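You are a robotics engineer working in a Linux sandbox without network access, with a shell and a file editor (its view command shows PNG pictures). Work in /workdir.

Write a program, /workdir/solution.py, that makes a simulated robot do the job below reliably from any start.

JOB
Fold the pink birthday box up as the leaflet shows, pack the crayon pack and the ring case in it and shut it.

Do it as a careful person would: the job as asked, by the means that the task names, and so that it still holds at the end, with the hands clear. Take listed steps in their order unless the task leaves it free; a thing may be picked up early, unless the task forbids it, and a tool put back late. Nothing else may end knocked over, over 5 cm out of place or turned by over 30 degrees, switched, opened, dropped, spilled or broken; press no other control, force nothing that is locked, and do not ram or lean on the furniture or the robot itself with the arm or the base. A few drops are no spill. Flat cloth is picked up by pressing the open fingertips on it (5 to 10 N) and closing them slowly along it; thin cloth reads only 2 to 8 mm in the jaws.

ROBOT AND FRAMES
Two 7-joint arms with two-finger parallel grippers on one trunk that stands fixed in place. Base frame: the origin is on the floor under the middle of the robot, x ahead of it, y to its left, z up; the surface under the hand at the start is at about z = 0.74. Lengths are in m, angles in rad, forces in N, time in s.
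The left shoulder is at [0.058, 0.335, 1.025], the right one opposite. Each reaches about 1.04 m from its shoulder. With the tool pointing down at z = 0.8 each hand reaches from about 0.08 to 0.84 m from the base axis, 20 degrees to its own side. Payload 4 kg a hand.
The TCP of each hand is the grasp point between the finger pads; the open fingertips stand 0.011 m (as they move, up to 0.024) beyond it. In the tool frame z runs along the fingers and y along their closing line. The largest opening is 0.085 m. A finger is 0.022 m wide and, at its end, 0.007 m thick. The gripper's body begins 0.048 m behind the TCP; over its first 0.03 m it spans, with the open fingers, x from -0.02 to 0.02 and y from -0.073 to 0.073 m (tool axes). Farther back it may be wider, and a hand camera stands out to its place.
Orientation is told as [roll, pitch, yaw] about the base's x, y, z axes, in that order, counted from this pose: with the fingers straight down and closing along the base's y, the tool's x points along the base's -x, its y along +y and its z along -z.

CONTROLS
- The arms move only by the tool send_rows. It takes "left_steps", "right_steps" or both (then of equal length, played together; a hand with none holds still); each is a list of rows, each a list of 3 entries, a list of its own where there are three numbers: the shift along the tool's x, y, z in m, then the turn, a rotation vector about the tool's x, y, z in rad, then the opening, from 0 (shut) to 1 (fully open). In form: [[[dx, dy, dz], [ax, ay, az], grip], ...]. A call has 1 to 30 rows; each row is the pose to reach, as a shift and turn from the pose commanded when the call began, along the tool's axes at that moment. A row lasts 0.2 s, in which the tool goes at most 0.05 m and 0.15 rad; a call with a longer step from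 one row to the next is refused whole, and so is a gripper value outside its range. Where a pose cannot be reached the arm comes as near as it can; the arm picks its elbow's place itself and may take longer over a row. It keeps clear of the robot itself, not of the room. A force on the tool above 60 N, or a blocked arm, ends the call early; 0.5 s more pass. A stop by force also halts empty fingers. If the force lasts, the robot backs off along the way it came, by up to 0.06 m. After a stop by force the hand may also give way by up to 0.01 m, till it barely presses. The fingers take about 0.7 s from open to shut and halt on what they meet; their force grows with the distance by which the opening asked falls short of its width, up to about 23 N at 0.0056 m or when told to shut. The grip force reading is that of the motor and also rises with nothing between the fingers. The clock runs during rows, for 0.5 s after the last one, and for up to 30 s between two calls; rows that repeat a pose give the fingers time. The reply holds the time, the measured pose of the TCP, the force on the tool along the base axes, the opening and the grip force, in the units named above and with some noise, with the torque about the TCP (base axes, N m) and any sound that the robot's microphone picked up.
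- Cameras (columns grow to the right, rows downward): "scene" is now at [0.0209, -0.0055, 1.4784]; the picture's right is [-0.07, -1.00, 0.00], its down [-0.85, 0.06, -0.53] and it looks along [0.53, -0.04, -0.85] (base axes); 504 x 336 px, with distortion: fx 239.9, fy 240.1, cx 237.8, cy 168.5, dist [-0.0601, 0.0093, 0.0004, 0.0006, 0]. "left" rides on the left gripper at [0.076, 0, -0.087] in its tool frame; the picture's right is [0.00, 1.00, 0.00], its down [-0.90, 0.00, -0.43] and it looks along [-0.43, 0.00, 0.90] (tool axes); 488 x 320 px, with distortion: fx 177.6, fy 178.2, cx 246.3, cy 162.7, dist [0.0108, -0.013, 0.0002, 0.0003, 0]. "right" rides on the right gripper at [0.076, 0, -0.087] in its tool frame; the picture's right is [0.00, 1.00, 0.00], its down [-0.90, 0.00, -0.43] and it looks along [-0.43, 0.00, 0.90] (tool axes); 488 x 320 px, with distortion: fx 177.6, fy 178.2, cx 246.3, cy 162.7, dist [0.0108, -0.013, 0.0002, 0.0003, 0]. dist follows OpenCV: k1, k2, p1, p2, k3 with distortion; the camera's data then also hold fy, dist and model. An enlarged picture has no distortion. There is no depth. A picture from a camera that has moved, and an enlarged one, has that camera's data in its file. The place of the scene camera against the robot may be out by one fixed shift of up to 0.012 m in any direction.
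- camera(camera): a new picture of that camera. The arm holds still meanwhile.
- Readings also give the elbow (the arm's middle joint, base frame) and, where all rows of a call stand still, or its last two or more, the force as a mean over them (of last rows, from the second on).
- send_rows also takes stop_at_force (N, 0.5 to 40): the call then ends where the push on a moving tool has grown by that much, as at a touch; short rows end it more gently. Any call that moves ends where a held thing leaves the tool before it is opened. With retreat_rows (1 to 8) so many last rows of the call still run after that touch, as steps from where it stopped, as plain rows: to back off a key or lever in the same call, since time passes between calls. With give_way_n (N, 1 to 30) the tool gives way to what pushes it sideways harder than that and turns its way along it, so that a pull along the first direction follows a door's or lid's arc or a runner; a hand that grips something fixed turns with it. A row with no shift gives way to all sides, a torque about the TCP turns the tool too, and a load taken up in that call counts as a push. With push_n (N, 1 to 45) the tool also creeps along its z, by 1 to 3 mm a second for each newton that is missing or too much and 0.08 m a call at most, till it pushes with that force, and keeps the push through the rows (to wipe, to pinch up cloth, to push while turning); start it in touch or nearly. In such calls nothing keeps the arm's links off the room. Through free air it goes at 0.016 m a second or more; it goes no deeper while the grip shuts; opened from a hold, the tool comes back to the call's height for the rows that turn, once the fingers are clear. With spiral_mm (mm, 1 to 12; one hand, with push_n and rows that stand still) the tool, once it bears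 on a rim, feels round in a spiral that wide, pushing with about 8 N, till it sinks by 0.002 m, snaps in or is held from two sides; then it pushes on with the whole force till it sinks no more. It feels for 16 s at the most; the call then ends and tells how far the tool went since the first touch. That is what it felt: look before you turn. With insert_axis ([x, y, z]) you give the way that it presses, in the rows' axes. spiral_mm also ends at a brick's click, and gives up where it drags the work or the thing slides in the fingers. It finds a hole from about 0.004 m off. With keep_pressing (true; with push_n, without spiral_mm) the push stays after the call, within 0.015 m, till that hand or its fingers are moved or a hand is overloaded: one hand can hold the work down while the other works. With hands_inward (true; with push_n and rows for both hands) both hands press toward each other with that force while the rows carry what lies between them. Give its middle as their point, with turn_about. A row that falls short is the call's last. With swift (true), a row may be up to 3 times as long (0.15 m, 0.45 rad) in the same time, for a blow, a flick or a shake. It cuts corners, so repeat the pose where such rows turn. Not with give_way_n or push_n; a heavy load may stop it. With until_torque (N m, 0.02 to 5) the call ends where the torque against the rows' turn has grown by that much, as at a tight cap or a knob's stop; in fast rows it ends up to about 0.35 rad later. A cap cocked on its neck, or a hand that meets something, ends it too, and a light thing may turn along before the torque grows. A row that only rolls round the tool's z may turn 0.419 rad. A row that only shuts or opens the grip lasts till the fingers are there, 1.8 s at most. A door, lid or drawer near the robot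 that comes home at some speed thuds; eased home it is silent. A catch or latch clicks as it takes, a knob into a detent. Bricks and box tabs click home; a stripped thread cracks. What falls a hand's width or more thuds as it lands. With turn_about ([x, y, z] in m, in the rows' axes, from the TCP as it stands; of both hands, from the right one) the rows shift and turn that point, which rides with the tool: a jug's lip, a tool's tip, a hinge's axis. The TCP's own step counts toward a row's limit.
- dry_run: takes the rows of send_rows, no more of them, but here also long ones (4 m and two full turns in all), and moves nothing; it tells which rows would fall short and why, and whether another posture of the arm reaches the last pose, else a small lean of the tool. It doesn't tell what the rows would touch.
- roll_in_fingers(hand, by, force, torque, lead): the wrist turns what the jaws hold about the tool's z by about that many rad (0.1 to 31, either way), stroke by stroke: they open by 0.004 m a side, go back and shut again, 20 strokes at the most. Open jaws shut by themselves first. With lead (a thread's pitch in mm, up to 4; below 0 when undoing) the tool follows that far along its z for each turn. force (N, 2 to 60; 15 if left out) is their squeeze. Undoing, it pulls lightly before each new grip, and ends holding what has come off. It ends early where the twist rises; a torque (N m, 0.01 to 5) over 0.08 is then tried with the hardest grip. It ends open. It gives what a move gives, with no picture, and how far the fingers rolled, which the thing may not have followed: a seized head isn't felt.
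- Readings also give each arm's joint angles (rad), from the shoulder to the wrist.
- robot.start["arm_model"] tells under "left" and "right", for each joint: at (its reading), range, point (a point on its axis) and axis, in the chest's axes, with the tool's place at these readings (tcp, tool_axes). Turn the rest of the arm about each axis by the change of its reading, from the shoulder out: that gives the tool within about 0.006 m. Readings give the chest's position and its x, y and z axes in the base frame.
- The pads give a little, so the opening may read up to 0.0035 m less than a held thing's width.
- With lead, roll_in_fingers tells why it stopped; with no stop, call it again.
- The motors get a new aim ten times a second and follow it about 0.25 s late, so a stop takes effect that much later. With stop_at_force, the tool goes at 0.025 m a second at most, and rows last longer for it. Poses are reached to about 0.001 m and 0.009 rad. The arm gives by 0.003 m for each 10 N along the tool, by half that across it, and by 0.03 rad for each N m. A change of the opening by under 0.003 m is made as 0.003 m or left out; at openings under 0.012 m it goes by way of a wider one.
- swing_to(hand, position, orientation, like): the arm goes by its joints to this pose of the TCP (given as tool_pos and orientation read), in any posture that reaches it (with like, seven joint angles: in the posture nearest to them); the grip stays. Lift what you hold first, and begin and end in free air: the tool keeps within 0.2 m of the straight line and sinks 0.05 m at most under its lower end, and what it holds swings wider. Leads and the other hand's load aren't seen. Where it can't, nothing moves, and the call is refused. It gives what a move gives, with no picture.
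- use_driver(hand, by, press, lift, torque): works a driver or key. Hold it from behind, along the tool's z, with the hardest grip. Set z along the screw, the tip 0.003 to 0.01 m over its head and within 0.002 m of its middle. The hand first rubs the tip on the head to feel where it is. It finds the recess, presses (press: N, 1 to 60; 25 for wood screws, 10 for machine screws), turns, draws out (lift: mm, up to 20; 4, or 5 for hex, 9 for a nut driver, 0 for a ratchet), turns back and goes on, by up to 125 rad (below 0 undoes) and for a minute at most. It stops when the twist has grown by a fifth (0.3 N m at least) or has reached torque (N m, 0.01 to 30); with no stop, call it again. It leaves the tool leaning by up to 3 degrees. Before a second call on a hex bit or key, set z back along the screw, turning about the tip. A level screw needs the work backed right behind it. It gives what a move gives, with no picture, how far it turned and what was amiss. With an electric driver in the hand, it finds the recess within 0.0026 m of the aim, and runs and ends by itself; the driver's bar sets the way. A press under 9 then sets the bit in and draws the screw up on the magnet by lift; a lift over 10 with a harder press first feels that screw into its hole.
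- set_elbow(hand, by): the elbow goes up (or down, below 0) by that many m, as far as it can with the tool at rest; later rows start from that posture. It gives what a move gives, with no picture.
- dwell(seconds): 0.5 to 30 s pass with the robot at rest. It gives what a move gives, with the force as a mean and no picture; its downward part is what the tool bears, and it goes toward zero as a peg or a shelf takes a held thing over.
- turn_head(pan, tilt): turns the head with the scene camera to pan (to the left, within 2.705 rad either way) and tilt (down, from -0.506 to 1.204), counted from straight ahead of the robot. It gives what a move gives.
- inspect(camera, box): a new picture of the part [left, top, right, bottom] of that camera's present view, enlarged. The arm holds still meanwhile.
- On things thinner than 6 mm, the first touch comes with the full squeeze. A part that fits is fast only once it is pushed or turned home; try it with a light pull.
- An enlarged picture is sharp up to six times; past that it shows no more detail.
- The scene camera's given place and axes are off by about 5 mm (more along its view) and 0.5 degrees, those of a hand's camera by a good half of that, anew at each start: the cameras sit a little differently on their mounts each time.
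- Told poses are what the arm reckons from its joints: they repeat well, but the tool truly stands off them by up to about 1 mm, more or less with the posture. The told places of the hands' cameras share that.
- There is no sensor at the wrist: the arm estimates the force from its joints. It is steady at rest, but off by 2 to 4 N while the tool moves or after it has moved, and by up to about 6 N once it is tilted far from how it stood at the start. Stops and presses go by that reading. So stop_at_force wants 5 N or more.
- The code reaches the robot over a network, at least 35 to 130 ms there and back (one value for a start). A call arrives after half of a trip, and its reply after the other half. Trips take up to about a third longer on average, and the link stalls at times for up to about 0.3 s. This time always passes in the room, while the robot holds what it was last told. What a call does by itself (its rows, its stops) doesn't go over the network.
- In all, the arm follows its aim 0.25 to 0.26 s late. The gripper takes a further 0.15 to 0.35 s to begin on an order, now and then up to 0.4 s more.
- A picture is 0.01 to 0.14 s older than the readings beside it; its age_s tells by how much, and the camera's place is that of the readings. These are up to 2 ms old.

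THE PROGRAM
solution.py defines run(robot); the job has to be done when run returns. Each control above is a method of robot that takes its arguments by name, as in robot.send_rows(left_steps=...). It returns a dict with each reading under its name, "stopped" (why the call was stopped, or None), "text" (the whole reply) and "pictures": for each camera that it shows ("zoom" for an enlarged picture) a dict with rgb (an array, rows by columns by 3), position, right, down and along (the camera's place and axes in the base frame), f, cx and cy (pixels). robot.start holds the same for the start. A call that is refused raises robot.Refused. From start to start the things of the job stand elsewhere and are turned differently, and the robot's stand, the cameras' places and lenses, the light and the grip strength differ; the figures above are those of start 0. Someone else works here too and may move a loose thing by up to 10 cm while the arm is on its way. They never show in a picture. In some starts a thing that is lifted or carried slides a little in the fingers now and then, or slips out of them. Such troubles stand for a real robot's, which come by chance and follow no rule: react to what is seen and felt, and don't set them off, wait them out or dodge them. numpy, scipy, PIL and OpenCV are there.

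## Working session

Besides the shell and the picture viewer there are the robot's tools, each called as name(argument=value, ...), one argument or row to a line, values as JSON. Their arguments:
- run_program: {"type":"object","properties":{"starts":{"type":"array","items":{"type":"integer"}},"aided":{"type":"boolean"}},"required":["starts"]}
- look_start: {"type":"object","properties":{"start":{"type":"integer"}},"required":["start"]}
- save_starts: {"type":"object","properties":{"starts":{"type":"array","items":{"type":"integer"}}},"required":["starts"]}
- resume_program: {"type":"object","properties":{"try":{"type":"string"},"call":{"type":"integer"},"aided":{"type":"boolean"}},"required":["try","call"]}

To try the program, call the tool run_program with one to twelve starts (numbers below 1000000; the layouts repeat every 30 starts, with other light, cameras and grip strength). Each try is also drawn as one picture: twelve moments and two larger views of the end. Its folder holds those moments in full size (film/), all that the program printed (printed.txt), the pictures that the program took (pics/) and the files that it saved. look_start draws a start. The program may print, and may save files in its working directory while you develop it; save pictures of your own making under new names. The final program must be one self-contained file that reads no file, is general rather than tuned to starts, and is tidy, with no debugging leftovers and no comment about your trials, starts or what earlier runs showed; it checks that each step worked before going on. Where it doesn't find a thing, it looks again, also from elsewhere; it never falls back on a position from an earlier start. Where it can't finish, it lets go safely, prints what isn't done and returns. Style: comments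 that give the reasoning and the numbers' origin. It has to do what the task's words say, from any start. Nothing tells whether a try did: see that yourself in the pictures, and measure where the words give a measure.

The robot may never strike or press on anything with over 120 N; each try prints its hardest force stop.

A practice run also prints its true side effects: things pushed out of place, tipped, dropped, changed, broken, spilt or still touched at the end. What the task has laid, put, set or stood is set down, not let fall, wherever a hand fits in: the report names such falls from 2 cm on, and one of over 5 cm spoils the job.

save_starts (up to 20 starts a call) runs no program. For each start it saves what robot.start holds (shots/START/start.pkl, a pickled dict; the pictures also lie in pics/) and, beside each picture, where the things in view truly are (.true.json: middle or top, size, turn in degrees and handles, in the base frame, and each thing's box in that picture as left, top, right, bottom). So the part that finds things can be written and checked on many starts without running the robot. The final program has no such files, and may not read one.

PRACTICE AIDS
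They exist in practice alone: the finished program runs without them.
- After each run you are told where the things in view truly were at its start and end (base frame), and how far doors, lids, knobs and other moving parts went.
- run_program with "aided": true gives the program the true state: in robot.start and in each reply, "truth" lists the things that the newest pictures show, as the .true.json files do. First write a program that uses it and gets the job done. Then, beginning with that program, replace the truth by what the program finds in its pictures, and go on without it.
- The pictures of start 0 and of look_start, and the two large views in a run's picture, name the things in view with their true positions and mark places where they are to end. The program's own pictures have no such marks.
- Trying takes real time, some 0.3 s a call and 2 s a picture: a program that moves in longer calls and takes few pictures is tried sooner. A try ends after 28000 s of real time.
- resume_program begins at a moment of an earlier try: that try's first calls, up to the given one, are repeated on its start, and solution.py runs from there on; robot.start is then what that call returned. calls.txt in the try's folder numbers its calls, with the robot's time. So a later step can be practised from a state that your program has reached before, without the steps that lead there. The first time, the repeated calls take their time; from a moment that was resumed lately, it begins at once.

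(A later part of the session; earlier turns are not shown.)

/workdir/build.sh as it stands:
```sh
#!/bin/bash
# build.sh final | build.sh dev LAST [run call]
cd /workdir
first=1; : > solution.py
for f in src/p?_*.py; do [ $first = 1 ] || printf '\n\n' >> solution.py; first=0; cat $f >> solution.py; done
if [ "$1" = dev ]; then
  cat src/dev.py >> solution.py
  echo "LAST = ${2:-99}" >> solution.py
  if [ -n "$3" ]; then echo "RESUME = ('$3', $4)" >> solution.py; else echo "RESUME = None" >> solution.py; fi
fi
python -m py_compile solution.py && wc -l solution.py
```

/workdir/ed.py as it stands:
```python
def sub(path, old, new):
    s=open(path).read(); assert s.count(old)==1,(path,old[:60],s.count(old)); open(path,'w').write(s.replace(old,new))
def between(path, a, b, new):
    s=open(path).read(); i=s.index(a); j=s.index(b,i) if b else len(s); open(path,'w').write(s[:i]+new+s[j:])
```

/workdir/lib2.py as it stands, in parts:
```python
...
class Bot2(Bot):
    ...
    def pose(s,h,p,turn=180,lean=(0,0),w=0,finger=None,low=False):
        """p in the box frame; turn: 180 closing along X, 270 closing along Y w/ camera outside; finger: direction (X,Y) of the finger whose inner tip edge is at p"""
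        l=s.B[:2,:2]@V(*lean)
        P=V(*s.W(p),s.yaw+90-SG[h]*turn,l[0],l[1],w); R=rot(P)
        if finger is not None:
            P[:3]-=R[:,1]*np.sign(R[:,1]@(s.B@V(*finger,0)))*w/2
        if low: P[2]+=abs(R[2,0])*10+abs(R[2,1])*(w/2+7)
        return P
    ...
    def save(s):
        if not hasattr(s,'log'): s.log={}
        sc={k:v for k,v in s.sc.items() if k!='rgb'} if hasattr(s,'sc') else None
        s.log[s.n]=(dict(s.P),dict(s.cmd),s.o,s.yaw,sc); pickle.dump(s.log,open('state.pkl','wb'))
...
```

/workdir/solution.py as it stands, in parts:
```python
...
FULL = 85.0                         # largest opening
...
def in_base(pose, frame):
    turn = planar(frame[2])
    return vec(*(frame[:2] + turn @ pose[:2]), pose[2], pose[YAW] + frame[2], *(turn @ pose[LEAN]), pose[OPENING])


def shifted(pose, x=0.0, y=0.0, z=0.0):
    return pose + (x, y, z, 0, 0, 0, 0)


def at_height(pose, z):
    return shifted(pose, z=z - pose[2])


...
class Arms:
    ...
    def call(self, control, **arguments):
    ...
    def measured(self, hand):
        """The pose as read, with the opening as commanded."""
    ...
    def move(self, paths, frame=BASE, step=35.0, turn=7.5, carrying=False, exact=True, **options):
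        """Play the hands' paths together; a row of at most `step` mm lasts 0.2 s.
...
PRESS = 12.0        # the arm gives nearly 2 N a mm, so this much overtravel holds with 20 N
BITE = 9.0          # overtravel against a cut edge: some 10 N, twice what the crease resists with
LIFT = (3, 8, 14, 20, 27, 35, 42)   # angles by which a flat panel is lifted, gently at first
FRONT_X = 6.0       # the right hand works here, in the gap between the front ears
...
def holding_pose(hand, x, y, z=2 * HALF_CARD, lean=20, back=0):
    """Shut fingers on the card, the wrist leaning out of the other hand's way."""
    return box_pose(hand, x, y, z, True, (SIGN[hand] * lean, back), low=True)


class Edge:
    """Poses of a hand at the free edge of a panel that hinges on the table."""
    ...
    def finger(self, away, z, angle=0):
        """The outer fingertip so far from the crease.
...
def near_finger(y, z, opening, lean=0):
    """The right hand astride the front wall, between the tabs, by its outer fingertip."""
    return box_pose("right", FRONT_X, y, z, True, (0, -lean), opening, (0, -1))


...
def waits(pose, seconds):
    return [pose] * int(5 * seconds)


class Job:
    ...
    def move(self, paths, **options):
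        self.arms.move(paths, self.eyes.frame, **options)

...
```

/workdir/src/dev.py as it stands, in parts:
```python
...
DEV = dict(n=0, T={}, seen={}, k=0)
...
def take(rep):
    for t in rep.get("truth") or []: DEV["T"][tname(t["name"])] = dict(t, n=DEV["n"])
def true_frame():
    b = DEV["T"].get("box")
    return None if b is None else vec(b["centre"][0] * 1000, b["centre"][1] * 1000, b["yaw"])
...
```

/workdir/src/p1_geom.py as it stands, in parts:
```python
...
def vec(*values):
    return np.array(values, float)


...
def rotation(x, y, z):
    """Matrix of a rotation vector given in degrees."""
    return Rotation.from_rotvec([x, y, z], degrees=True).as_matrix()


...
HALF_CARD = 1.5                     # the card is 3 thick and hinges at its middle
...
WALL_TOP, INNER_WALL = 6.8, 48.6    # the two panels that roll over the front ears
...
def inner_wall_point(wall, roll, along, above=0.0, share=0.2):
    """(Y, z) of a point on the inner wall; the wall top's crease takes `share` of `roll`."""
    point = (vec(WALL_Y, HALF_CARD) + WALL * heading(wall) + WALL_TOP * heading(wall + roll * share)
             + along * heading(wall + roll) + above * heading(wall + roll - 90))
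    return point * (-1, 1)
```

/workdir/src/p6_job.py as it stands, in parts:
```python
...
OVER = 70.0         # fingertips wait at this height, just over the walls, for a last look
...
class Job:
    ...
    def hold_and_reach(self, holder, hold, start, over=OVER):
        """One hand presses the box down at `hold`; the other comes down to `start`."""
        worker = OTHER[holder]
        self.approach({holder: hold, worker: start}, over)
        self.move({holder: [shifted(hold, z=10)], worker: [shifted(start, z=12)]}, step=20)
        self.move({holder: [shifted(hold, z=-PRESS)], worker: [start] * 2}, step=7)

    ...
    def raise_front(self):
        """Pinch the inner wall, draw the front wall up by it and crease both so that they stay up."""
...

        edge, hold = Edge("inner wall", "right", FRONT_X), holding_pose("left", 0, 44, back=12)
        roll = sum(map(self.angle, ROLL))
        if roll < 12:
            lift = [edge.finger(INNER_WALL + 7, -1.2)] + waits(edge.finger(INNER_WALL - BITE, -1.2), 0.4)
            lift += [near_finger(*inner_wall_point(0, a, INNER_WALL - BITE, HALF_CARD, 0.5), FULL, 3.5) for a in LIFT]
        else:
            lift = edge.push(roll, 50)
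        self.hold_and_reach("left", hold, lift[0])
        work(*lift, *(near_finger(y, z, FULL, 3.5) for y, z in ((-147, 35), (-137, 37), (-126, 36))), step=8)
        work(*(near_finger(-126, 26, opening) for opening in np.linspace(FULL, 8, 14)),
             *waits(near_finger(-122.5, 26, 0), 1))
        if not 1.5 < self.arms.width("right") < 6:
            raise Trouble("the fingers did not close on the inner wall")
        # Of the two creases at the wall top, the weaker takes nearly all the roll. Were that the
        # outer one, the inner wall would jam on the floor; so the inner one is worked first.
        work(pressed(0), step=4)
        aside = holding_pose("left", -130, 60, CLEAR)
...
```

```bash
cd /workdir && cat > sheet.py <<'E'
from PIL import Image, ImageDraw
import glob
def sheet(fs,out,W=300,H=230,n=6):
    im=Image.new('RGB',(W*n,H*((len(fs)+n-1)//n)))
    for i,f in enumerate(fs):
        a=Image.open(f).convert('RGB'); a.thumbnail((W,H)); ImageDraw.Draw(a).text((3,3),f.split('/')[1][-3:]+' '+f.split('/')[-1][:3],fill=(0,0,0))
        im.paste(a,(W*(i%n),H*(i//n)))
    im.save(out)
def zooms(run):
    keep=[];last=-9
    for f in sorted(glob.glob(f'runs/{run}/pics/*_zoom.png')):
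        k=int(f.split('/')[-1][:3])
        if k-last>3: keep.append(f)
        last=k
    return keep
E
python - <<'E'
from sheet import *
fs=[]
for r in ('084_start243','084_start225'): fs+=zooms(r)[-12:-6]
sheet(fs,'/tmp/s.png',W=450,H=330,n=3)
E
for s in 243 225; do awk '$2>300 && $2<420' runs/084_start$s/calls.txt | sed 's/send_rows/m/; s/ s / /' | tr '\n' ';'; echo; done
```

```text
152 301.6 m;153 303.9 swing_to;154 303.9 camera;155 304.0 inspect;156 305.4 camera;157 305.4 inspect;158 307.3 camera;159 307.3 inspect;160 311.6 m;161 311.7 camera;162 312.8 m;163 314.2 m;164 318.3 m;165 323.1 m;166 324.2 m;167 325.2 m;168 329.0 m;169 331.8 swing_to;170 331.8 camera;171 331.9 inspect;172 333.7 camera;173 334.4 inspect;174 336.1 camera;175 336.2 inspect;176 340.3 m;177 340.4 camera;178 341.1 m;179 344.3 m;180 346.6 m;181 349.8 m;182 353.4 m;183 354.7 m;184 356.1 m;185 359.8 m;186 359.8 camera;187 359.8 inspect;188 364.3 m;189 364.4 camera;190 365.6 m;191 367.0 m;192 369.7 m;193 375.2 m;194 377.2 m;195 380.4 m;196 386.4 m;197 388.5 m;198 391.1 m;199 392.4 m;200 399.0 m;201 400.5 m;202 403.2 m;203 409.1 m;204 412.9 m;205 414.2 m;206 418.5 m;
141 300.4 camera;142 300.4 inspect;143 302.4 camera;144 302.5 inspect;145 306.9 m;146 307.0 camera;147 308.3 m;148 309.7 m;149 313.8 m;150 318.6 m;151 319.6 m;152 320.9 m;153 324.7 m;154 327.3 swing_to;155 327.4 camera;156 327.4 inspect;157 328.9 camera;158 329.6 inspect;159 331.3 camera;160 331.4 inspect;161 334.6 m;162 334.7 camera;163 337.8 m;164 339.9 m;165 342.1 m;166 343.2 m;167 346.1 m;168 346.2 camera;169 346.2 inspect;170 351.3 m;171 351.4 camera;172 352.5 m;173 353.9 m;174 356.9 m;175 362.5 m;176 364.5 m;177 367.2 m;178 373.1 m;179 375.3 m;180 377.9 m;181 379.2 m;182 385.8 m;183 387.3 m;184 389.3 m;185 395.2 m;186 399.0 m;187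 400.5 m;188 404.7 m;189 407.1 swing_to;190 407.1 camera;191 407.2 inspect;192 408.9 camera;193 408.9 inspect;194 414.0 m;195 414.0 camera;196 415.8 m;197 417.1 m;
```

View /tmp/s.png

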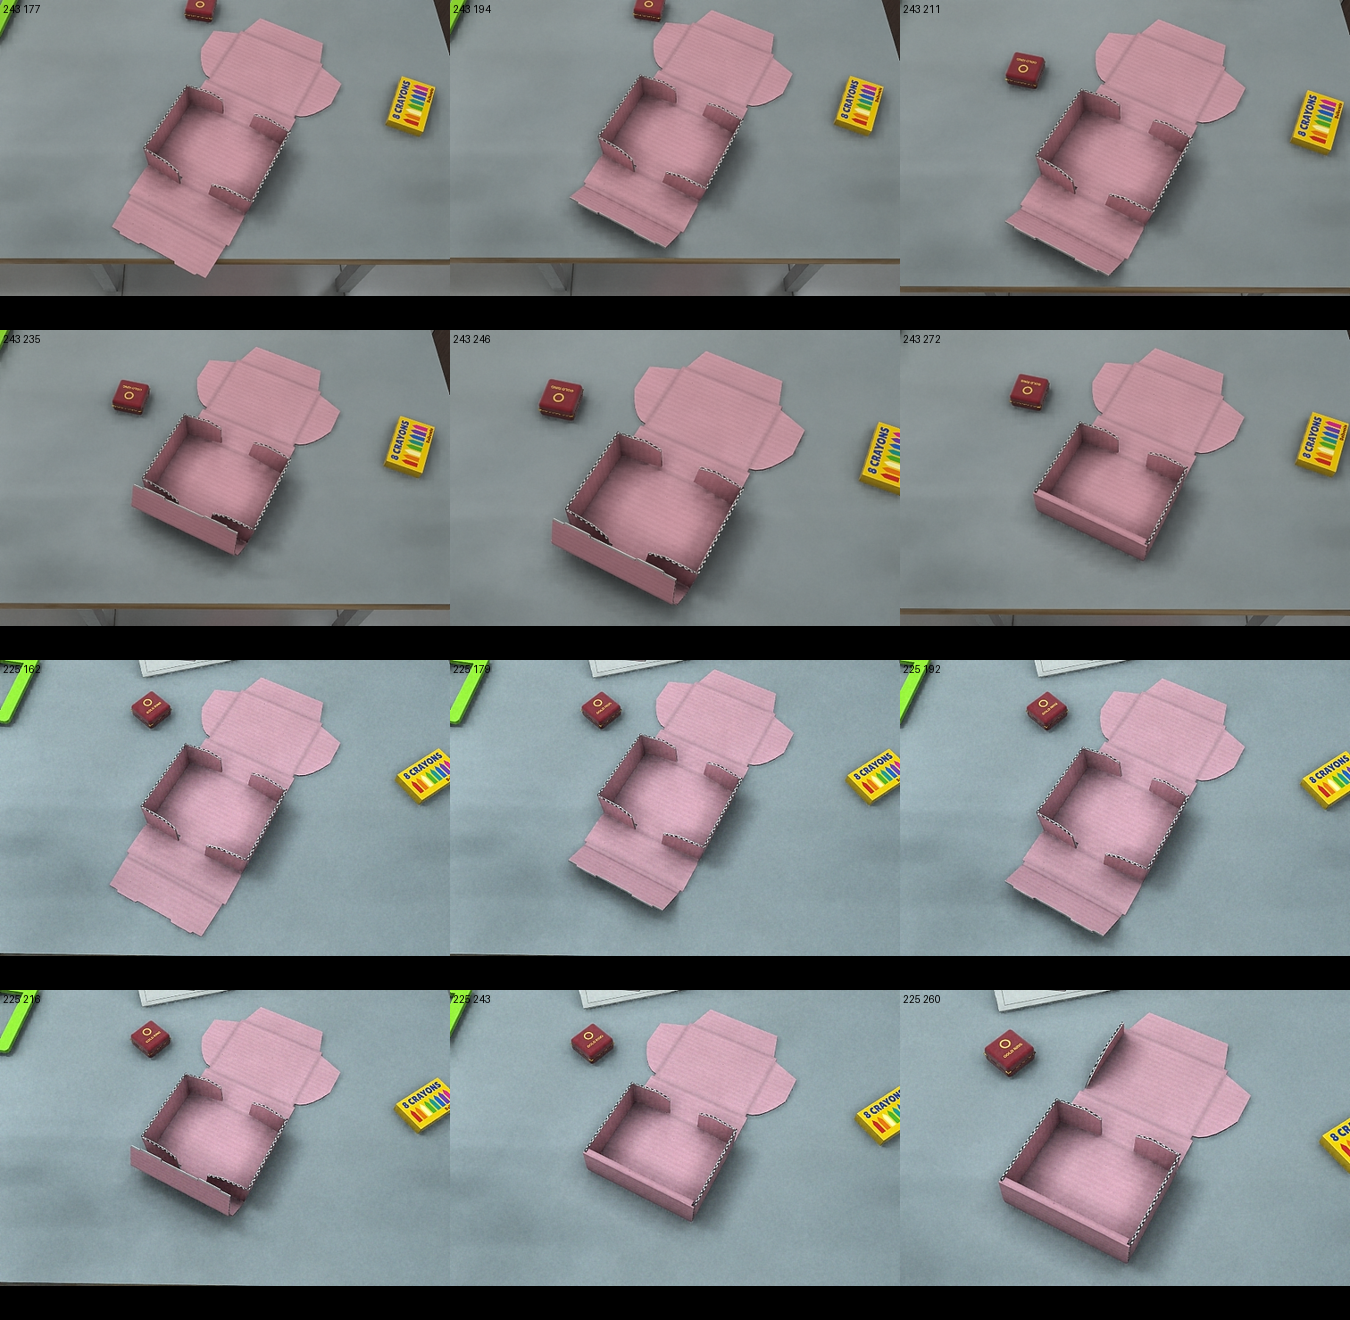

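```bash
cd /workdir && cat > src/fronttest.py <<'E'

def run(robot):
    job = DEV["job"] = Job(robot)
    job.arms.call("camera", camera="scene"); take(robot.start)
    tf = true_frame(); job.eyes.state.update(x=tf[0], y=tf[1], yaw=tf[2])
    edge, hold = Edge("inner wall", "right", FRONT_X), holding_pose("left", 0, 44, back=12)
    lift = [edge.finger(INNER_WALL + 7, -1.2)] + waits(edge.finger(INNER_WALL - BITE, -1.2), 0.4)
    lift += [near_finger(*inner_wall_point(0, a, INNER_WALL - BITE, HALF_CARD, 0.5), FULL, 3.5) for a in LIFT]
    job.arms.pose = {"left": in_base(shifted(hold, z=-PRESS), tf), "right": in_base(lift[0], tf)}
    B = rotation(0, 0, tf[2])
    def show(tag):
        job.arms.call("camera", camera="scene"); job.arms.call("camera", camera="right")
        T = DEV["T"]
        g = lambda k: ("%.0f" % T[k]["now"] + ("" if T[k]["n"] >= DEV["n"] - 1 else "?")) if k in T else "-"
        d = true_frame() - tf
        print(tag, "fw", g("front wall"), "wt", g("wall top"), "iw", g("inner wall"), "box", np.round(B[:2, :2].T @ d[:2]), "Fl", np.round(B.T @ vec(*job.arms.reading["left_contact_force"])), "Fr", np.round(B.T @ vec(*job.arms.reading["right_contact_force"])), "lagR", np.round(B.T @ (job.arms.measured("right") - job.arms.pose["right"])[:3]), "lagL", np.round(B.T @ (job.arms.measured("left") - job.arms.pose["left"])[:3]))
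    show("start"); print(np.round(job.arms.reading["left_joint angles"], 2).tolist(), np.round(job.arms.reading["right_joint angles"], 2).tolist())
    job.move({"right": lift}, step=8); show("lift")
    for y, z in ((-147, 35), (-137, 37), (-126, 36)):
        job.move({"right": [near_finger(y, z, FULL, 3.5)]}, step=8); show((y, z))
E
./build.sh dev 13 && cat src/fronttest.py >> solution.py; sed -n '/^def inner_wall_point/,/^def lid_point/p' src/p1_geom.py; for d in runs/07[46]_* runs/080_* runs/084_*; do echo -n "${d: -3}:$(grep -c swing_to $d/calls.txt) "; done
```

```text
1808 solution.py
def inner_wall_point(wall, roll, along, above=0.0, share=0.2):
    """(Y, z) of a point on the inner wall; the wall top's crease takes `share` of `roll`."""
    point = (vec(WALL_Y, HALF_CARD) + WALL * heading(wall) + WALL_TOP * heading(wall + roll * share)
             + along * heading(wall + roll) + above * heading(wall + roll - 90))
    return point * (-1, 1)


200:5 201:6 202:8 203:6 204:6 205:5 206:5 207:5 208:13 209:5 210:5 211:6 212:7 213:6 214:6 215:6 216:7 217:6 218:6 219:7 220:8 221:8 222:7 223:5 224:5 225:8 239:5 243:7 245:6 
```

resume_program(
  try="084_start225",
  call=148,
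  aided=true,
)

```text
start 225: the program ran to its end; ended at 315 s after 15 calls; force stops 0; side effects: party box is still touched; party box inner is still touched; picture: runs/085_start225/film.png
truly, at the start (base frame, m): pink birthday box middle [0.403, -0.077, 0.742], turned -120.0 degrees; crayon pack middle [0.473, -0.331, 0.748], turned -56.0 degrees; pink birthday box inside top [0.405, -0.078, 0.743], turned -120.0 degrees; ring case middle [0.607, 0.026, 0.753], turned -43.0 degrees; pink birthday box right lid wing middle [0.513, -0.252, 0.742], turned to -0.0 degrees (shut 90.0, open 0.0); pink birthday box right back ear middle [0.429, -0.216, 0.742], turned to -0.0 degrees (shut 90.0, open 0.0); pink birthday box lid middle [0.558, -0.167, 0.742], turned to 0.1 degrees (shut 90.0, open 0.0); pink birthday box lid flap middle [0.63, -0.208, 0.742], turned to -0.0 degrees (shut 90.0, open 0.0); pink birthday box left side middle [0.457, 0.015, 0.742], turned to -0.0 degrees (shut 90.0, open 0.0); pink birthday box back wall middle [0.483, -0.124, 0.742], turned to -0.0 degrees (shut 90.0, open 0.0); pink birthday box left front ear middle [0.377, 0.061, 0.742], turned to -0.0 degrees (shut 90.0, open 0.0); pink birthday box right side middle [0.349, -0.17, 0.742], turned to -0.0 degrees (shut 90.0, open 0.0); pink birthday box left back ear middle [0.536, -0.031, 0.742], turned to -0.0 degrees (shut 90.0, open 0.0); pink birthday box front wall middle [0.323, -0.031, 0.742], turned to -0.1 degrees (shut 90.0, open 0.0); pink birthday box left lid wing middle [0.609, -0.086, 0.742], turned to -0.0 degrees (shut 90.0, open 0.0); pink birthday box wall top middle [0.298, -0.017, 0.742], turned to -0.0 degrees (shut 90.0, open 0.0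)
truly, at the end (base frame, m): pink birthday box middle [0.407, 0.009, 0.741], turned -118.0 degrees; crayon pack middle [0.473, -0.331, 0.748], turned -56.0 degrees; pink birthday box inside top [0.408, 0.008, 0.743], turned -118.0 degrees; ring case middle [0.598, 0.122, 0.753], turned -43.0 degrees; pink birthday box inner wall middle [0.29, 0.071, 0.766], turned to 63.4 degrees (shut 90.0, open 0.0); pink birthday box left back ear middle [0.491, 0.027, 0.77], turned to 85.1 degrees (shut 90.0, open 0.0); pink birthday box back wall middle [0.488, -0.035, 0.741], turned to 0.1 degrees (shut 90.0, open 0.0); pink birthday box front wall middle [0.326, 0.052, 0.741], turned to -0.3 degrees (shut 90.0, open 0.0); pink birthday box wall top middle [0.3, 0.066, 0.742], turned to 8.4 degrees (shut 90.0, open 0.0); pink birthday box right front ear middle [0.323, -0.008, 0.77], turned to 84.0 degrees (shut 90.0, open 0.0); pink birthday box right back ear middle [0.438, -0.071, 0.769], turned to 85.4 degrees (shut 90.0, open 0.0); pink birthday box left front ear middle [0.375, 0.088, 0.77], turned to 85.1 degrees (shut 90.0, open 0.0); pink birthday box left side middle [0.447, 0.083, 0.767], turned to 84.3 degrees (shut 90.0, open 0.0); pink birthday box right side middle [0.367, -0.065, 0.767], turned to 84.7 degrees (shut 90.0, open 0.0); pink birthday box lid middle [0.565, -0.076, 0.742], turned to -0.1 degrees (shut 90.0, open 0.0); pink birthday box left lid wing middle [0.613, 0.007, 0.742], turned to 0.1 degrees (shut 90.0, open 0.0)
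truly, parts that move: pink birthday box right lid wing turns from 90 (shut) to 0 (open) degrees: -0 at the start, -0 to -0 on the way, 0 at the end; pink birthday box right back ear turns from 90 (shut) to 0 (open) degrees: -0 at the start, -43.5 to 147.7 on the way, 85.4 at the end; pink birthday box lid turns from 90 (shut) to 0 (open) degrees: 0.1 at the start, -0.1 to 0.1 on the way, -0.1 at the end; pink birthday box lid flap turns from 90 (shut) to 0 (open) degrees: -0 at the start, -0 to -0 on the way, -0 at the end; pink birthday box left side turns from 90 (shut) to 0 (open) degrees: -0 at the start, -0 to 149 on the way, 84.3 at the end; pink birthday box back wall turns from 90 (shut) to 0 (open) degrees: -0 at the start, -0.1 to 0.1 on the way, 0.1 at the end; pink birthday box left front ear turns from 90 (shut) to 0 (open) degrees: -0 at the start, -36.6 to 146.6 on the way, 85.1 at the end; pink birthday box right side turns from 90 (shut) to 0 (open) degrees: -0 at the start, -0 to 150.8 on the way, 84.7 at the end
start fw 0 wt -0 iw -0 box [0. 0.] Fl [-3. -6. 20.] Fr [-2.  3.  0.] lagR [-1. -1.  1.] lagL [ 1. -1. 10.]
[0.2, 1.04, -0.59, 1.39, 0.16, 1.0, -1.75] [1.41, 0.8, 0.46, 1.83, -0.46, 0.62, -2.75]
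lift fw 5 wt 12 iw 12 box [0. 4.] Fl [-3. -1. 17.] Fr [-1. -7.  5.] lagR [-0. -8.  1.] lagL [ 1.  2. 11.]
(-147, 35) fw -0 wt 23 iw 22 box [0. 4.] Fl [-3. -1. 17.] Fr [-0. -7.  6.] lagR [ 0. -8.  1.] lagL [ 1.  2. 11.]
(-137, 37) fw -0 wt 21 iw 36 box [0. 4.] Fl [-3.  0. 16.] Fr [  3. -11.  12.] lagR [ -0. -10.   5.] lagL [ 1.  2. 11.]
(-126, 36) fw -0 wt 8 iw 63 box [0. 4.] Fl [-3.  0. 16.] Fr [ 6. -9. 21.] lagR [ -0. -10.  10.] lagL [ 1.  2. 11.]
```

```bash
cd /workdir && python - <<'E'
from ed import sub
p='src/p6_job.py'
sub(p,'''        self.hold_and_reach("left", hold, lift[0])
''','''        # With two creases to bend, the edge pushes back with over 10 N; so the hold is half as firm again.
        self.hold_and_reach("left", shifted(hold, z=-PRESS / 2), lift[0])
''')
E
cat > src/fronttest.py <<'E'

def run(robot):
    job = DEV["job"] = Job(robot); take(robot.start)
    tf = true_frame(); job.eyes.state.update(x=tf[0], y=tf[1], yaw=tf[2])
    edge, hold = Edge("inner wall", "right", FRONT_X), holding_pose("left", 0, 44, back=12)
    job.arms.pose = {"left": in_base(at_height(hold, OVER), tf), "right": in_base(at_height(edge.finger(INNER_WALL + 7, -1.2), OVER), tf)}
    job.approach = lambda *a: None
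    try: job.raise_front()
    except Trouble as t: print(t)
    job.arms.call("camera", camera="scene")
    print("moved", true_frame() - tf)
    print("".join(open("trace.txt").readlines()[:6]))
E
./build.sh dev 13 && cat src/fronttest.py >> solution.py
```

```text
1809 solution.py
```

resume_program(
  try="084_start225",
  call=146,
  aided=true,
)

```text
start 225: the program ran to its end; ended at 355 s after 16 calls; force stops 0; side effects: party box is still touched; picture: runs/086_start225/film.png
truly, at the start (base frame, m): pink birthday box middle [0.403, -0.077, 0.742], turned -120.0 degrees; crayon pack middle [0.473, -0.331, 0.748], turned -56.0 degrees; pink birthday box inside top [0.405, -0.078, 0.743], turned -120.0 degrees; ring case middle [0.607, 0.026, 0.753], turned -43.0 degrees; pink birthday box right lid wing middle [0.513, -0.252, 0.742], turned to -0.0 degrees (shut 90.0, open 0.0); pink birthday box right back ear middle [0.429, -0.216, 0.742], turned to -0.0 degrees (shut 90.0, open 0.0); pink birthday box lid middle [0.558, -0.167, 0.742], turned to 0.1 degrees (shut 90.0, open 0.0); pink birthday box lid flap middle [0.63, -0.208, 0.742], turned to -0.0 degrees (shut 90.0, open 0.0); pink birthday box left side middle [0.457, 0.015, 0.742], turned to -0.0 degrees (shut 90.0, open 0.0); pink birthday box back wall middle [0.483, -0.124, 0.742], turned to -0.0 degrees (shut 90.0, open 0.0); pink birthday box left front ear middle [0.377, 0.061, 0.742], turned to -0.0 degrees (shut 90.0, open 0.0); pink birthday box right side middle [0.349, -0.17, 0.742], turned to -0.0 degrees (shut 90.0, open 0.0); pink birthday box left back ear middle [0.536, -0.031, 0.742], turned to -0.0 degrees (shut 90.0, open 0.0); pink birthday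 box front wall middle [0.323, -0.031, 0.742], turned to -0.1 degrees (shut 90.0, open 0.0); pink birthday box left lid wing middle [0.609, -0.086, 0.742], turned to -0.0 degrees (shut 90.0, open 0.0); pink birthday box wall top middle [0.298, -0.017, 0.742], turned to -0.0 degrees (shut 90.0, open 0.0)
truly, at the end (base frame, m): pink birthday box middle [0.407, 0.007, 0.741], turned -118.0 degrees; crayon pack middle [0.473, -0.331, 0.748], turned -56.0 degrees; pink birthday box inside top [0.409, 0.007, 0.743], turned -118.0 degrees; ring case middle [0.598, 0.122, 0.753], turned -43.0 degrees; pink birthday box left back ear middle [0.491, 0.026, 0.77], turned to 85.6 degrees (shut 90.0, open 0.0); pink birthday box back wall middle [0.489, -0.036, 0.741], turned to 0.2 degrees (shut 90.0, open 0.0); pink birthday box inner wall middle [0.316, 0.055, 0.808], turned to 45.9 degrees (shut 90.0, open 0.0); pink birthday box right back ear middle [0.439, -0.072, 0.769], turned to 85.3 degrees (shut 90.0, open 0.0); pink birthday box left side middle [0.446, 0.082, 0.767], turned to 84.3 degrees (shut 90.0, open 0.0); pink birthday box wall top middle [0.315, 0.056, 0.781], turned to 7.5 degrees (shut 90.0, open 0.0); pink birthday box right side middle [0.368, -0.067, 0.767], turned to 84.7 degrees (shut 90.0, open 0.0); pink birthday box front wall middle [0.332, 0.047, 0.76], turned to 45.5 degrees (shut 90.0, open 0.0); pink birthday box left front ear middle [0.375, 0.087, 0.77], turned to 85.3 degrees (shut 90.0, open 0.0); pink birthday box right front ear middle [0.323, -0.01, 0.77], turned to 84.1 degrees (shut 90.0, open 0.0); pink birthday box lid middle [0.566, -0.076, 0.742], turned to -0.2 degrees (shut 90.0, open 0.0); pink birthday box left lid wing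 middle [0.613, 0.007, 0.742], turned to 0.1 degrees (shut 90.0, open 0.0)
truly, parts that move: pink birthday box right lid wing turns from 90 (shut) to 0 (open) degrees: -0 at the start, -0 to -0 on the way, 0 at the end; pink birthday box right back ear turns from 90 (shut) to 0 (open) degrees: -0 at the start, -43.5 to 147.7 on the way, 85.3 at the end; pink birthday box lid turns from 90 (shut) to 0 (open) degrees: 0.1 at the start, -0.2 to 0.1 on the way, -0.2 at the end; pink birthday box lid flap turns from 90 (shut) to 0 (open) degrees: -0 at the start, -0 to -0 on the way, -0 at the end; pink birthday box left side turns from 90 (shut) to 0 (open) degrees: -0 at the start, -0 to 149 on the way, 84.3 at the end; pink birthday box back wall turns from 90 (shut) to 0 (open) degrees: -0 at the start, -0.1 to 2.8 on the way, 0.2 at the end; pink birthday box left front ear turns from 90 (shut) to 0 (open) degrees: -0 at the start, -36.6 to 146.6 on the way, 85.3 at the end; pink birthday box right side turns from 90 (shut) to 0 (open) degrees: -0 at the start, -0 to 150.8 on the way, 84.7 at the end
moved [ 3. -4.  0.]
1 307  l [ 1. 42. 11.] F[-2. -0.  0.] w0.0 r [   5. -139.   13.] F[-3.  2.  0.] w85.3 b@[ 404.   11.  742. -118.    0.] cp@[ 473. -331.  748.  -56.    0.] rc@[598. 122. 753. -43.   0.] lbe=86 rbe=85 rfe=84 lfe=85 ls=84 rs=85 
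2 309  l [ 1. 43.  6.] F[-5. -9. 31.] w0.0 r [   5. -139.    3.] F[-1.  2. -0.] w85.3 
3 313  l [ 1. 46.  6.] F[-4. -4. 28.] w0.0 r [  6. -90.  47.] F[ 2. -5. 19.] w86.0 b@[ 406.    9.  741. -118.    0.] iw=74 wt=7 
4 318  l [ 1. 46.  6.] F[-3. -5. 29.] w0.0 r [   5. -121.   40.] F[-1.  5.  0.] w2.8 iw=66 wt=15 fw=8 
5 320  l [ 1. 46.  6.] F[-4. -4. 28.] w0.0 r [   5. -122.   16.] F[ 6.  5. 28.] w2.8 iw=88 wt=2 fw=-0 
6 323  l [-130.   59.  114.] F[-1. -2.  1.] w0.0 r [   4. -122.   15.] F[ 6.  4. 27.] w2.8
```

resume_program(
  try="084_start243",
  call=161,
  aided=true,
)

```text
start 243: the program ran to its end; ended at 323 s after 5 calls; force stops 0; side effects: party box is still touched; party box inner is still touched; picture: runs/087_start243/film.png
truly, at the start (base frame, m): pink birthday box middle [0.486, -0.108, 0.741], turned -126.0 degrees; crayon pack middle [0.583, -0.314, 0.751], turned -54.0 degrees; pink birthday box inside top [0.488, -0.109, 0.743], turned -126.0 degrees; ring case middle [0.697, 0.009, 0.753], turned 78.0 degrees; drawing board case middle [0.657, 0.61, 0.75], turned -90.0 degrees; pink birthday box right lid wing middle [0.578, -0.292, 0.741], turned to -0.0 degrees (shut 90.0, open 0.0); pink birthday box right back ear middle [0.498, -0.248, 0.742], turned to 0.0 degrees (shut 90.0, open 0.0); drawing stylus middle [0.608, 0.83, 0.761], turned -90.0 degrees; screen frame middle [0.7, 0.395, 0.748], turned -10.0 degrees; pink birthday box lid flap middle [0.699, -0.261, 0.741], turned to 0.0 degrees (shut 90.0, open 0.0); pink birthday box lid middle [0.632, -0.212, 0.741], turned to 0.0 degrees (shut 90.0, open 0.0); pink birthday box right side middle [0.424, -0.195, 0.742], turned to 0.0 degrees (shut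 90.0, open 0.0); eraser bar middle [0.68, 0.83, 0.768], turned 0.0 degrees; pink birthday box back wall middle [0.561, -0.162, 0.741], turned to -0.0 degrees (shut 90.0, open 0.0); parts rest middle [0.7, 0.83, 0.75], turned -90.0 degrees
truly, at the end (base frame, m): pink birthday box middle [0.405, -0.018, 0.741], turned -119.0 degrees; pink birthday box inside top [0.406, -0.019, 0.743], turned -119.0 degrees; ring case middle [0.697, 0.009, 0.753], turned 78.0 degrees; pink birthday box inner wall middle [0.288, 0.046, 0.765], turned to 70.9 degrees (shut 90.0, open 0.0); pink birthday box back wall middle [0.486, -0.062, 0.741], turned to 0.3 degrees (shut 90.0, open 0.0); pink birthday box left back ear middle [0.489, -0.001, 0.769], turned to 84.6 degrees (shut 90.0, open 0.0); pink birthday box right back ear middle [0.435, -0.098, 0.77], turned to 86.9 degrees (shut 90.0, open 0.0); pink birthday box wall top middle [0.298, 0.04, 0.741], turned to 0.0 degrees (shut 90.0, open 0.0); pink birthday box front wall middle [0.324, 0.026, 0.741], turned to -0.3 degrees (shut 90.0, open 0.0); pink birthday box left side middle [0.445, 0.055, 0.767], turned to 86.2 degrees (shut 90.0, open 0.0); pink birthday box right front ear middle [0.322, -0.036, 0.771], turned to 87.3 degrees (shut 90.0, open 0.0); pink birthday box right side middle [0.364, -0.092, 0.767], turned to 82.4 degrees (shut 90.0, open 0.0); pink birthday box left front ear middle [0.372, 0.062, 0.769], turned to 83.2 degrees (shut 90.0, open 0.0); pink birthday box lid middle [0.562, -0.103, 0.742], turned to -0.3 degrees (shut 90.0, open 0.0); pink birthday box left lid wing middle [0.611, -0.02, 0.742], turned to 0.0 degrees (shut 90.0, open 0.0); pink birthday box lid flap middle [0.635, -0.143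, 0.742], turned to -0.0 degrees (shut 90.0, open 0.0)
truly, parts that move: pink birthday box right lid wing turns from 90 (shut) to 0 (open) degrees: -0 at the start, -0 to -0 on the way, 0 at the end; pink birthday box right back ear turns from 90 (shut) to 0 (open) degrees: 0 at the start, -27.9 to 149.4 on the way, 86.9 at the end; pink birthday box lid flap turns from 90 (shut) to 0 (open) degrees: 0 at the start, 0 to 0 on the way, -0 at the end; pink birthday box lid turns from 90 (shut) to 0 (open) degrees: 0 at the start, -0.3 to 0.2 on the way, -0.3 at the end; pink birthday box right side turns from 90 (shut) to 0 (open) degrees: 0 at the start, 0 to 146.9 on the way, 82.4 at the end; pink birthday box back wall turns from 90 (shut) to 0 (open) degrees: -0 at the start, -0.3 to 0.3 on the way, 0.3 at the end; pink birthday box left front ear turns from 90 (shut) to 0 (open) degrees: 0 at the start, -52.5 to 142.9 on the way, 83.2 at the end; pink birthday box inner wall turns from 90 (shut) to 0 (open) degrees: 0 at the start, 0 to 70.9 on the way, 70.9 at the end
the fingers did not close on the inner wall
moved [ 4. -3. -1.]
1 313  l [ 3. 45. 12.] F[ 1. -0. -1.] w0.0 r [  12. -137.   14.] F[-1. -1.  0.] w85.2 b@[ 401.  -15.  741. -118.    0.] cp@[ 488. -328.  748.  -24.    0.] rc@[697.   9. 753.  78.   0.] lbe=85 rbe=87 rfe=87 lfe=83 ls=86 rs=82 
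2 314  l [ 3. 45.  6.] F[-3. -8. 29.] w0.0 r [  12. -138.    2.] F[ 1. -0.  2.] w85.2 
3 318  l [ 4. 49.  6.] F[-2. -3. 27.] w0.0 r [ 12. -90.  48.] F[  7. -12.  23.] w85.6 b@[ 405.  -18.  741. -118.    0.] iw=68 wt=7 
4 323  l [ 4. 49.  6.] F[-2. -2. 26.] w0.0 r [  13. -135.   59.] F[ 11. -20.  44.] w0.4 iw=71 wt=0 
5 0 camera
```

```bash
cd /workdir && ls && ls src && cat build.sh && grep -n "def raise_front" -A 75 src/p6_job.py
```

```text
__pycache__
build.sh
cs.py
e1.py
e2.py
e3.py
e4.py
e5.py
e6.py
e7.py
e8.py
e9.py
ed.py
exp1.py
exp2.py
exp3.py
front.py
geo.py
kin.py
lib.py
lib2.py
lid.py
mk.sh
mont.py
pics
post.py
rect.py
runs
sheet.py
shots
solution.py
src
src_bak1
start0
t1.py
t10.py
t2.py
t3.py
t4.py
t5.py
t6.py
t7.py
t8.py
t9.py
top.py
top2.py
tr.sh
v
dev.py
drop.py
eartest.py
fronttest.py
p1_geom.py
p2_vision.py
p3_arms.py
p4_eyes.py
p5_plan.py
p6_job.py
#!/bin/bash
# build.sh final | build.sh dev LAST [run call]
cd /workdir
first=1; : > solution.py
for f in src/p?_*.py; do [ $first = 1 ] || printf '\n\n' >> solution.py; first=0; cat $f >> solution.py; done
if [ "$1" = dev ]; then
  cat src/dev.py >> solution.py
  echo "LAST = ${2:-99}" >> solution.py
  if [ -n "$3" ]; then echo "RESUME = ('$3', $4)" >> solution.py; else echo "RESUME = None" >> solution.py; fi
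fi
python -m py_compile solution.py && wc -l solution.py
382:    def raise_front(self):
383-        """Pinch the inner wall, draw the front wall up by it and crease both so that they stay up."""
384-        def work(*poses, step=10):
385-            self.move({"right": poses}, step=step)
386-
387-        def pressed(lean):
388-            """The pinch drives the inner wall's crease down on the table, and leans about it."""
389-            return near_finger(-122.5 + 13 * sin(lean), HALF_CARD + 13 * cos(lean) - PRESS, 0, -lean)
390-
391-        edge, hold = Edge("inner wall", "right", FRONT_X), holding_pose("left", 0, 44, back=12)
392-        roll = sum(map(self.angle, ROLL))
393-        if roll < 12:
394-            lift = [edge.finger(INNER_WALL + 7, -1.2)] + waits(edge.finger(INNER_WALL - BITE, -1.2), 0.4)
395-            lift += [near_finger(*inner_wall_point(0, a, INNER_WALL - BITE, HALF_CARD, 0.5), FULL, 3.5) for a in LIFT]
396-        else:
397-            lift = edge.push(roll, 50)
398-        # With two creases to bend, the edge pushes back with over 10 N; so the hold is half as firm again.
399-        self.hold_and_reach("left", shifted(hold, z=-PRESS / 2), lift[0])
400-        work(*lift, *(near_finger(y, z, FULL, 3.5) for y, z in ((-147, 35), (-137, 37), (-126, 36))), step=8)
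401-        work(*(near_finger(-126, 26, opening) for opening in np.linspace(FULL, 8, 14)),
402-             *waits(near_finger(-122.5, 26, 0), 1))
403-        if not 1.5 < self.arms.width("right") < 6:
404-            raise Trouble("the fingers did not close on the inner wall")
405-        # Of the two creases at the wall top, the weaker takes nearly all the roll. Were that the
406-        # outer one, the inner wall would jam on the floor; so the inner one is worked first.
407-        work(pressed(0), step=4)
408-        aside = holding_pose("left", -130, 60, CLEAR)
409-        self.move({"left": [at_height(hold, 90), aside]}, step=25)
410-        self.move({"right": waits(pressed(38), 3)}, turn=3)
411-        self.move({"right": [pressed(0)]}, turn=5)
412-        self.move({"left": [at_height(hold, 90), shifted(hold, z=10)]}, step=25)
413-        self.move({"left": [shifted(hold, z=-PRESS)]}, step=7)
414-        work(*(near_finger(*inner_wall_point(a, 90 - a, 13 + a / 13), 0) for a in range(0, 91, 10)),
415-             *waits(near_finger(-63, 79, 0), 3))
416-        # The fingers open and the outer one tips the inner wall in over the ears.
417-        work(*waits(near_finger(-63, 79, 12), 0.6),
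418-             *(near_finger(*inner_wall_point(90, 5, 24, HALF_CARD), opening) for opening in (20, 28, 36, 44)))
419-        rolls = [near_finger(*inner_wall_point(90, roll, 30, HALF_CARD), 44) for roll in range(20, 121, 10)]
420-        work(*rolls, *waits(rolls[-1], 3), step=6)
421-        work(*(near_finger(*inner_wall_point(*angles, 30, HALF_CARD), 44)
422-               for angles in ((90, 90), (80, 70), (60, 60), (40, 50), (30, 40))), near_finger(-135, CLEAR, 44), step=15)
423-
424-    def lock_front(self):
425-        """Roll the inner wall over the ears, squeeze it to the front wall and press its tabs home."""
426-        def work(*poses, step=10):
427-            self.move({"right": poses}, step=step)
428-
429-        def back_of_far(wall, roll, along, lean):
430-            return far_finger(*inner_wall_point(wall, roll, along, HALF_CARD) - 7 * heading(lean), 36, lean)
431-
432-        hold = holding_pose("left", 0, 44, back=12)
433-        rolls = ((90, 32, 15), (105, 32, 12), (120, 31, 8), (135, 28, 4), (150, 22, 0), (165, 16, 0))
434-        if self.is_rolled:
435-            # The inner wall lies over the ears already; the outer finger sets the front wall up.
436-            self.hold_and_reach("left", hold, near_finger(-109, 32, 70, 3.5))
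437-            work(*(near_finger(*inner_wall_point(wall, 0, -WALL_TOP, HALF_CARD) - (0, 9), 70, 3.5)
438-                   for wall in range(50, 91, 10)),
439-                 near_finger(-68, 49, 70, 20), near_finger(-68, 49, 34, 20), step=6)
440-            rolls = rolls[2:]
441-        else:
442-            # The inner finger rolls it over, while the lean keeps the outer one outside the front wall.
443-            self.hold_and_reach("left", hold, far_finger(-137, 70, 36), 120)
444-            work(*(back_of_far(*each)
445-                   for each in ((50, 65, 26, 4), (70, 70, 26, 12), (85, 80, 26, 20), (90, 90, 30, 20))), step=6)
446-        for roll, opening, lean in rolls:
447-            work(*waits(far_finger(*inner_wall_point(90, roll, 26, HALF_CARD, 0.5), opening, lean), 0.6))
448-            if self.arms.lag("right") > 12:     # twice what the creases push it back by
449-                raise Trouble("the inner wall caught on the ears")
450-            if self.arms.width("right") > 42:
451-                self.is_rolled = False
452-                raise Trouble("the fingers met the inner wall's edge")
453-        clicks, top = self.arms.clicks, holding_pose("left", -60, -62, RIM, 30)
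454-        # The walls with the ears between them are 9.7 thick. The fingers only just close on
455-        # that, for a squeeze would keep the inner wall from sliding down into its slots.
456-        for opening in (9.2, 7.5, 10.2):
457-            for _ in range(5):      # the creases give way slowly
```

```bash
cd /workdir && grep -n "def bend_panel" -A 60 src/p6_job.py; cat src/fronttest.py; ls /tmp/final_*
```

```text
278:    def bend_panel(self, name, hand, where, end, hold, bite):
279-        """While the other hand holds, lift a panel's edge, get behind it and push it over to `end`."""
280-        edge = Edge(name, hand, where)
281-        length = edge.length
282-        is_flat = self.angle(name) < 12
283-        push = edge.push(self.angle(name), end)
284-        # The fingertip is set on the table itself, to be sure that it is below the card's top.
285-        self.hold_and_reach(OTHER[hand], hold, edge.finger(length + 7, -1.2) if is_flat else push[0])
286-        if is_flat:
287-            # Pushed against the cut edge, the pad lifts it by friction; the crease then keeps a gap.
288-            # The card creeps away under the push, so the lift follows at once.
289-            self.move({hand: [edge.finger(length - bite, -1.2)] * 2
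290-                       + [edge.finger(*(length - bite) * heading(a)) for a in (*LIFT, LIFT[-1])]}, step=8)
291-            self.move({hand: [edge.finger(*(length + 2) * heading(30)), edge.finger(*(length + 7) * heading(15))]},
292-                      step=12)
293-        self.move({hand: push + waits(push[-1], 3)}, step=10)
294-        back = [edge.behind(a) for a in np.arange(end - 15, self.kept * end - 25, -15)]
295-        self.move({hand: back + [shifted(back[-1], *7 * edge.out, 30)]}, step=20)
296-
297-    def fold_ears(self, hand):
298-        ears = {f"{hand} front ear": -1, f"{hand} back ear": 1}
299-        bends = []
300-
301-        def left_out():
302-            return [name for name in ears if self.angle(name) < (68 if bends and bends[-1] >= 165 else 80)]
303-
304-        def are_in():
305-            self.eyes.measure(f"{hand} side", *ears)
306-            return not left_out()
307-
308-        def act():
309-            self.make_room()
310-            end = max([self.bend_for(90, 165)] + [min(bend + 10, 165) for bend in bends])
311-            hold = holding_pose(OTHER[hand], -35 * SIGN[hand], 0)
312-            sweeps = [self.ear_sweep(hand, ears[name], self.angle(name), end) for name in left_out()]
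313-            self.approach({OTHER[hand]: hold, hand: sweeps[0][0]})
314-            self.move({OTHER[hand]: [shifted(hold, z=10)]}, step=20)
315-            self.move({OTHER[hand]: [shifted(hold, z=-PRESS)]}, step=7)
316-            for sweep in sweeps:
317-                self.move({hand: [at_height(sweep[0], OVER), sweep[0]]}, step=25)
318-                # An ear takes some 3 N; one that is caught would drag the box from about 20 N on.
319-                self.move({hand: sweep + [at_height(sweep[-1], OVER)]}, step=13, stop_at_force=15)
320-            bends.append(end)
321-
322-        self.repeat(act, are_in)
323-
324-    def ear_sweep(self, hand, toward, angle, end):
325-        """Shut fingers go round the ear's upright crease, low down, where they tilt the side least."""
326-        s = SIGN[hand]
327-
328-        def behind(a, gap=0):
329-            along, out = vec(-s * sin(a), toward * cos(a)), vec(s * cos(a), toward * sin(a))
330-            # The fingers' half width: 11 by 7 at the tips, 7.5 by 13 higher up.
331-            half = max(np.abs(out) @ (7, 11), np.abs(out) @ (13, 7.5))
332-            point = vec(s * (SIDE_X + 1), toward * EAR_Y) + 38 * along + (HALF_CARD + half + gap) * out
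333-            # If the side tips in, the ear's lower corner catches in the crease that it crosses at 25
334-            # degrees. So at first the hand leans away by the fingers' taper, and lifts the ear a little.
335-            return box_pose(hand, *point, np.interp(a, (0, 48), (11, 17)),
336-                            lean=out * np.interp(a, (45, 90), (0 if gap else 10, 0)))
337-
338-        first = max(0, angle - 15)

def run(robot):
    job = DEV["job"] = Job(robot); take(robot.start)
    tf = true_frame(); job.eyes.state.update(x=tf[0], y=tf[1], yaw=tf[2])
    edge, hold = Edge("inner wall", "right", FRONT_X), holding_pose("left", 0, 44, back=12)
    job.arms.pose = {"left": in_base(at_height(hold, OVER), tf), "right": in_base(at_height(edge.finger(INNER_WALL + 7, -1.2), OVER), tf)}
    job.approach = lambda *a: None
    try: job.raise_front()
    except Trouble as t: print(t)
    job.arms.call("camera", camera="scene")
    print("moved", true_frame() - tf)
    print("".join(open("trace.txt").readlines()[:6]))
/tmp/final_a.py
/tmp/final_b.py
/tmp/final_c.py
```

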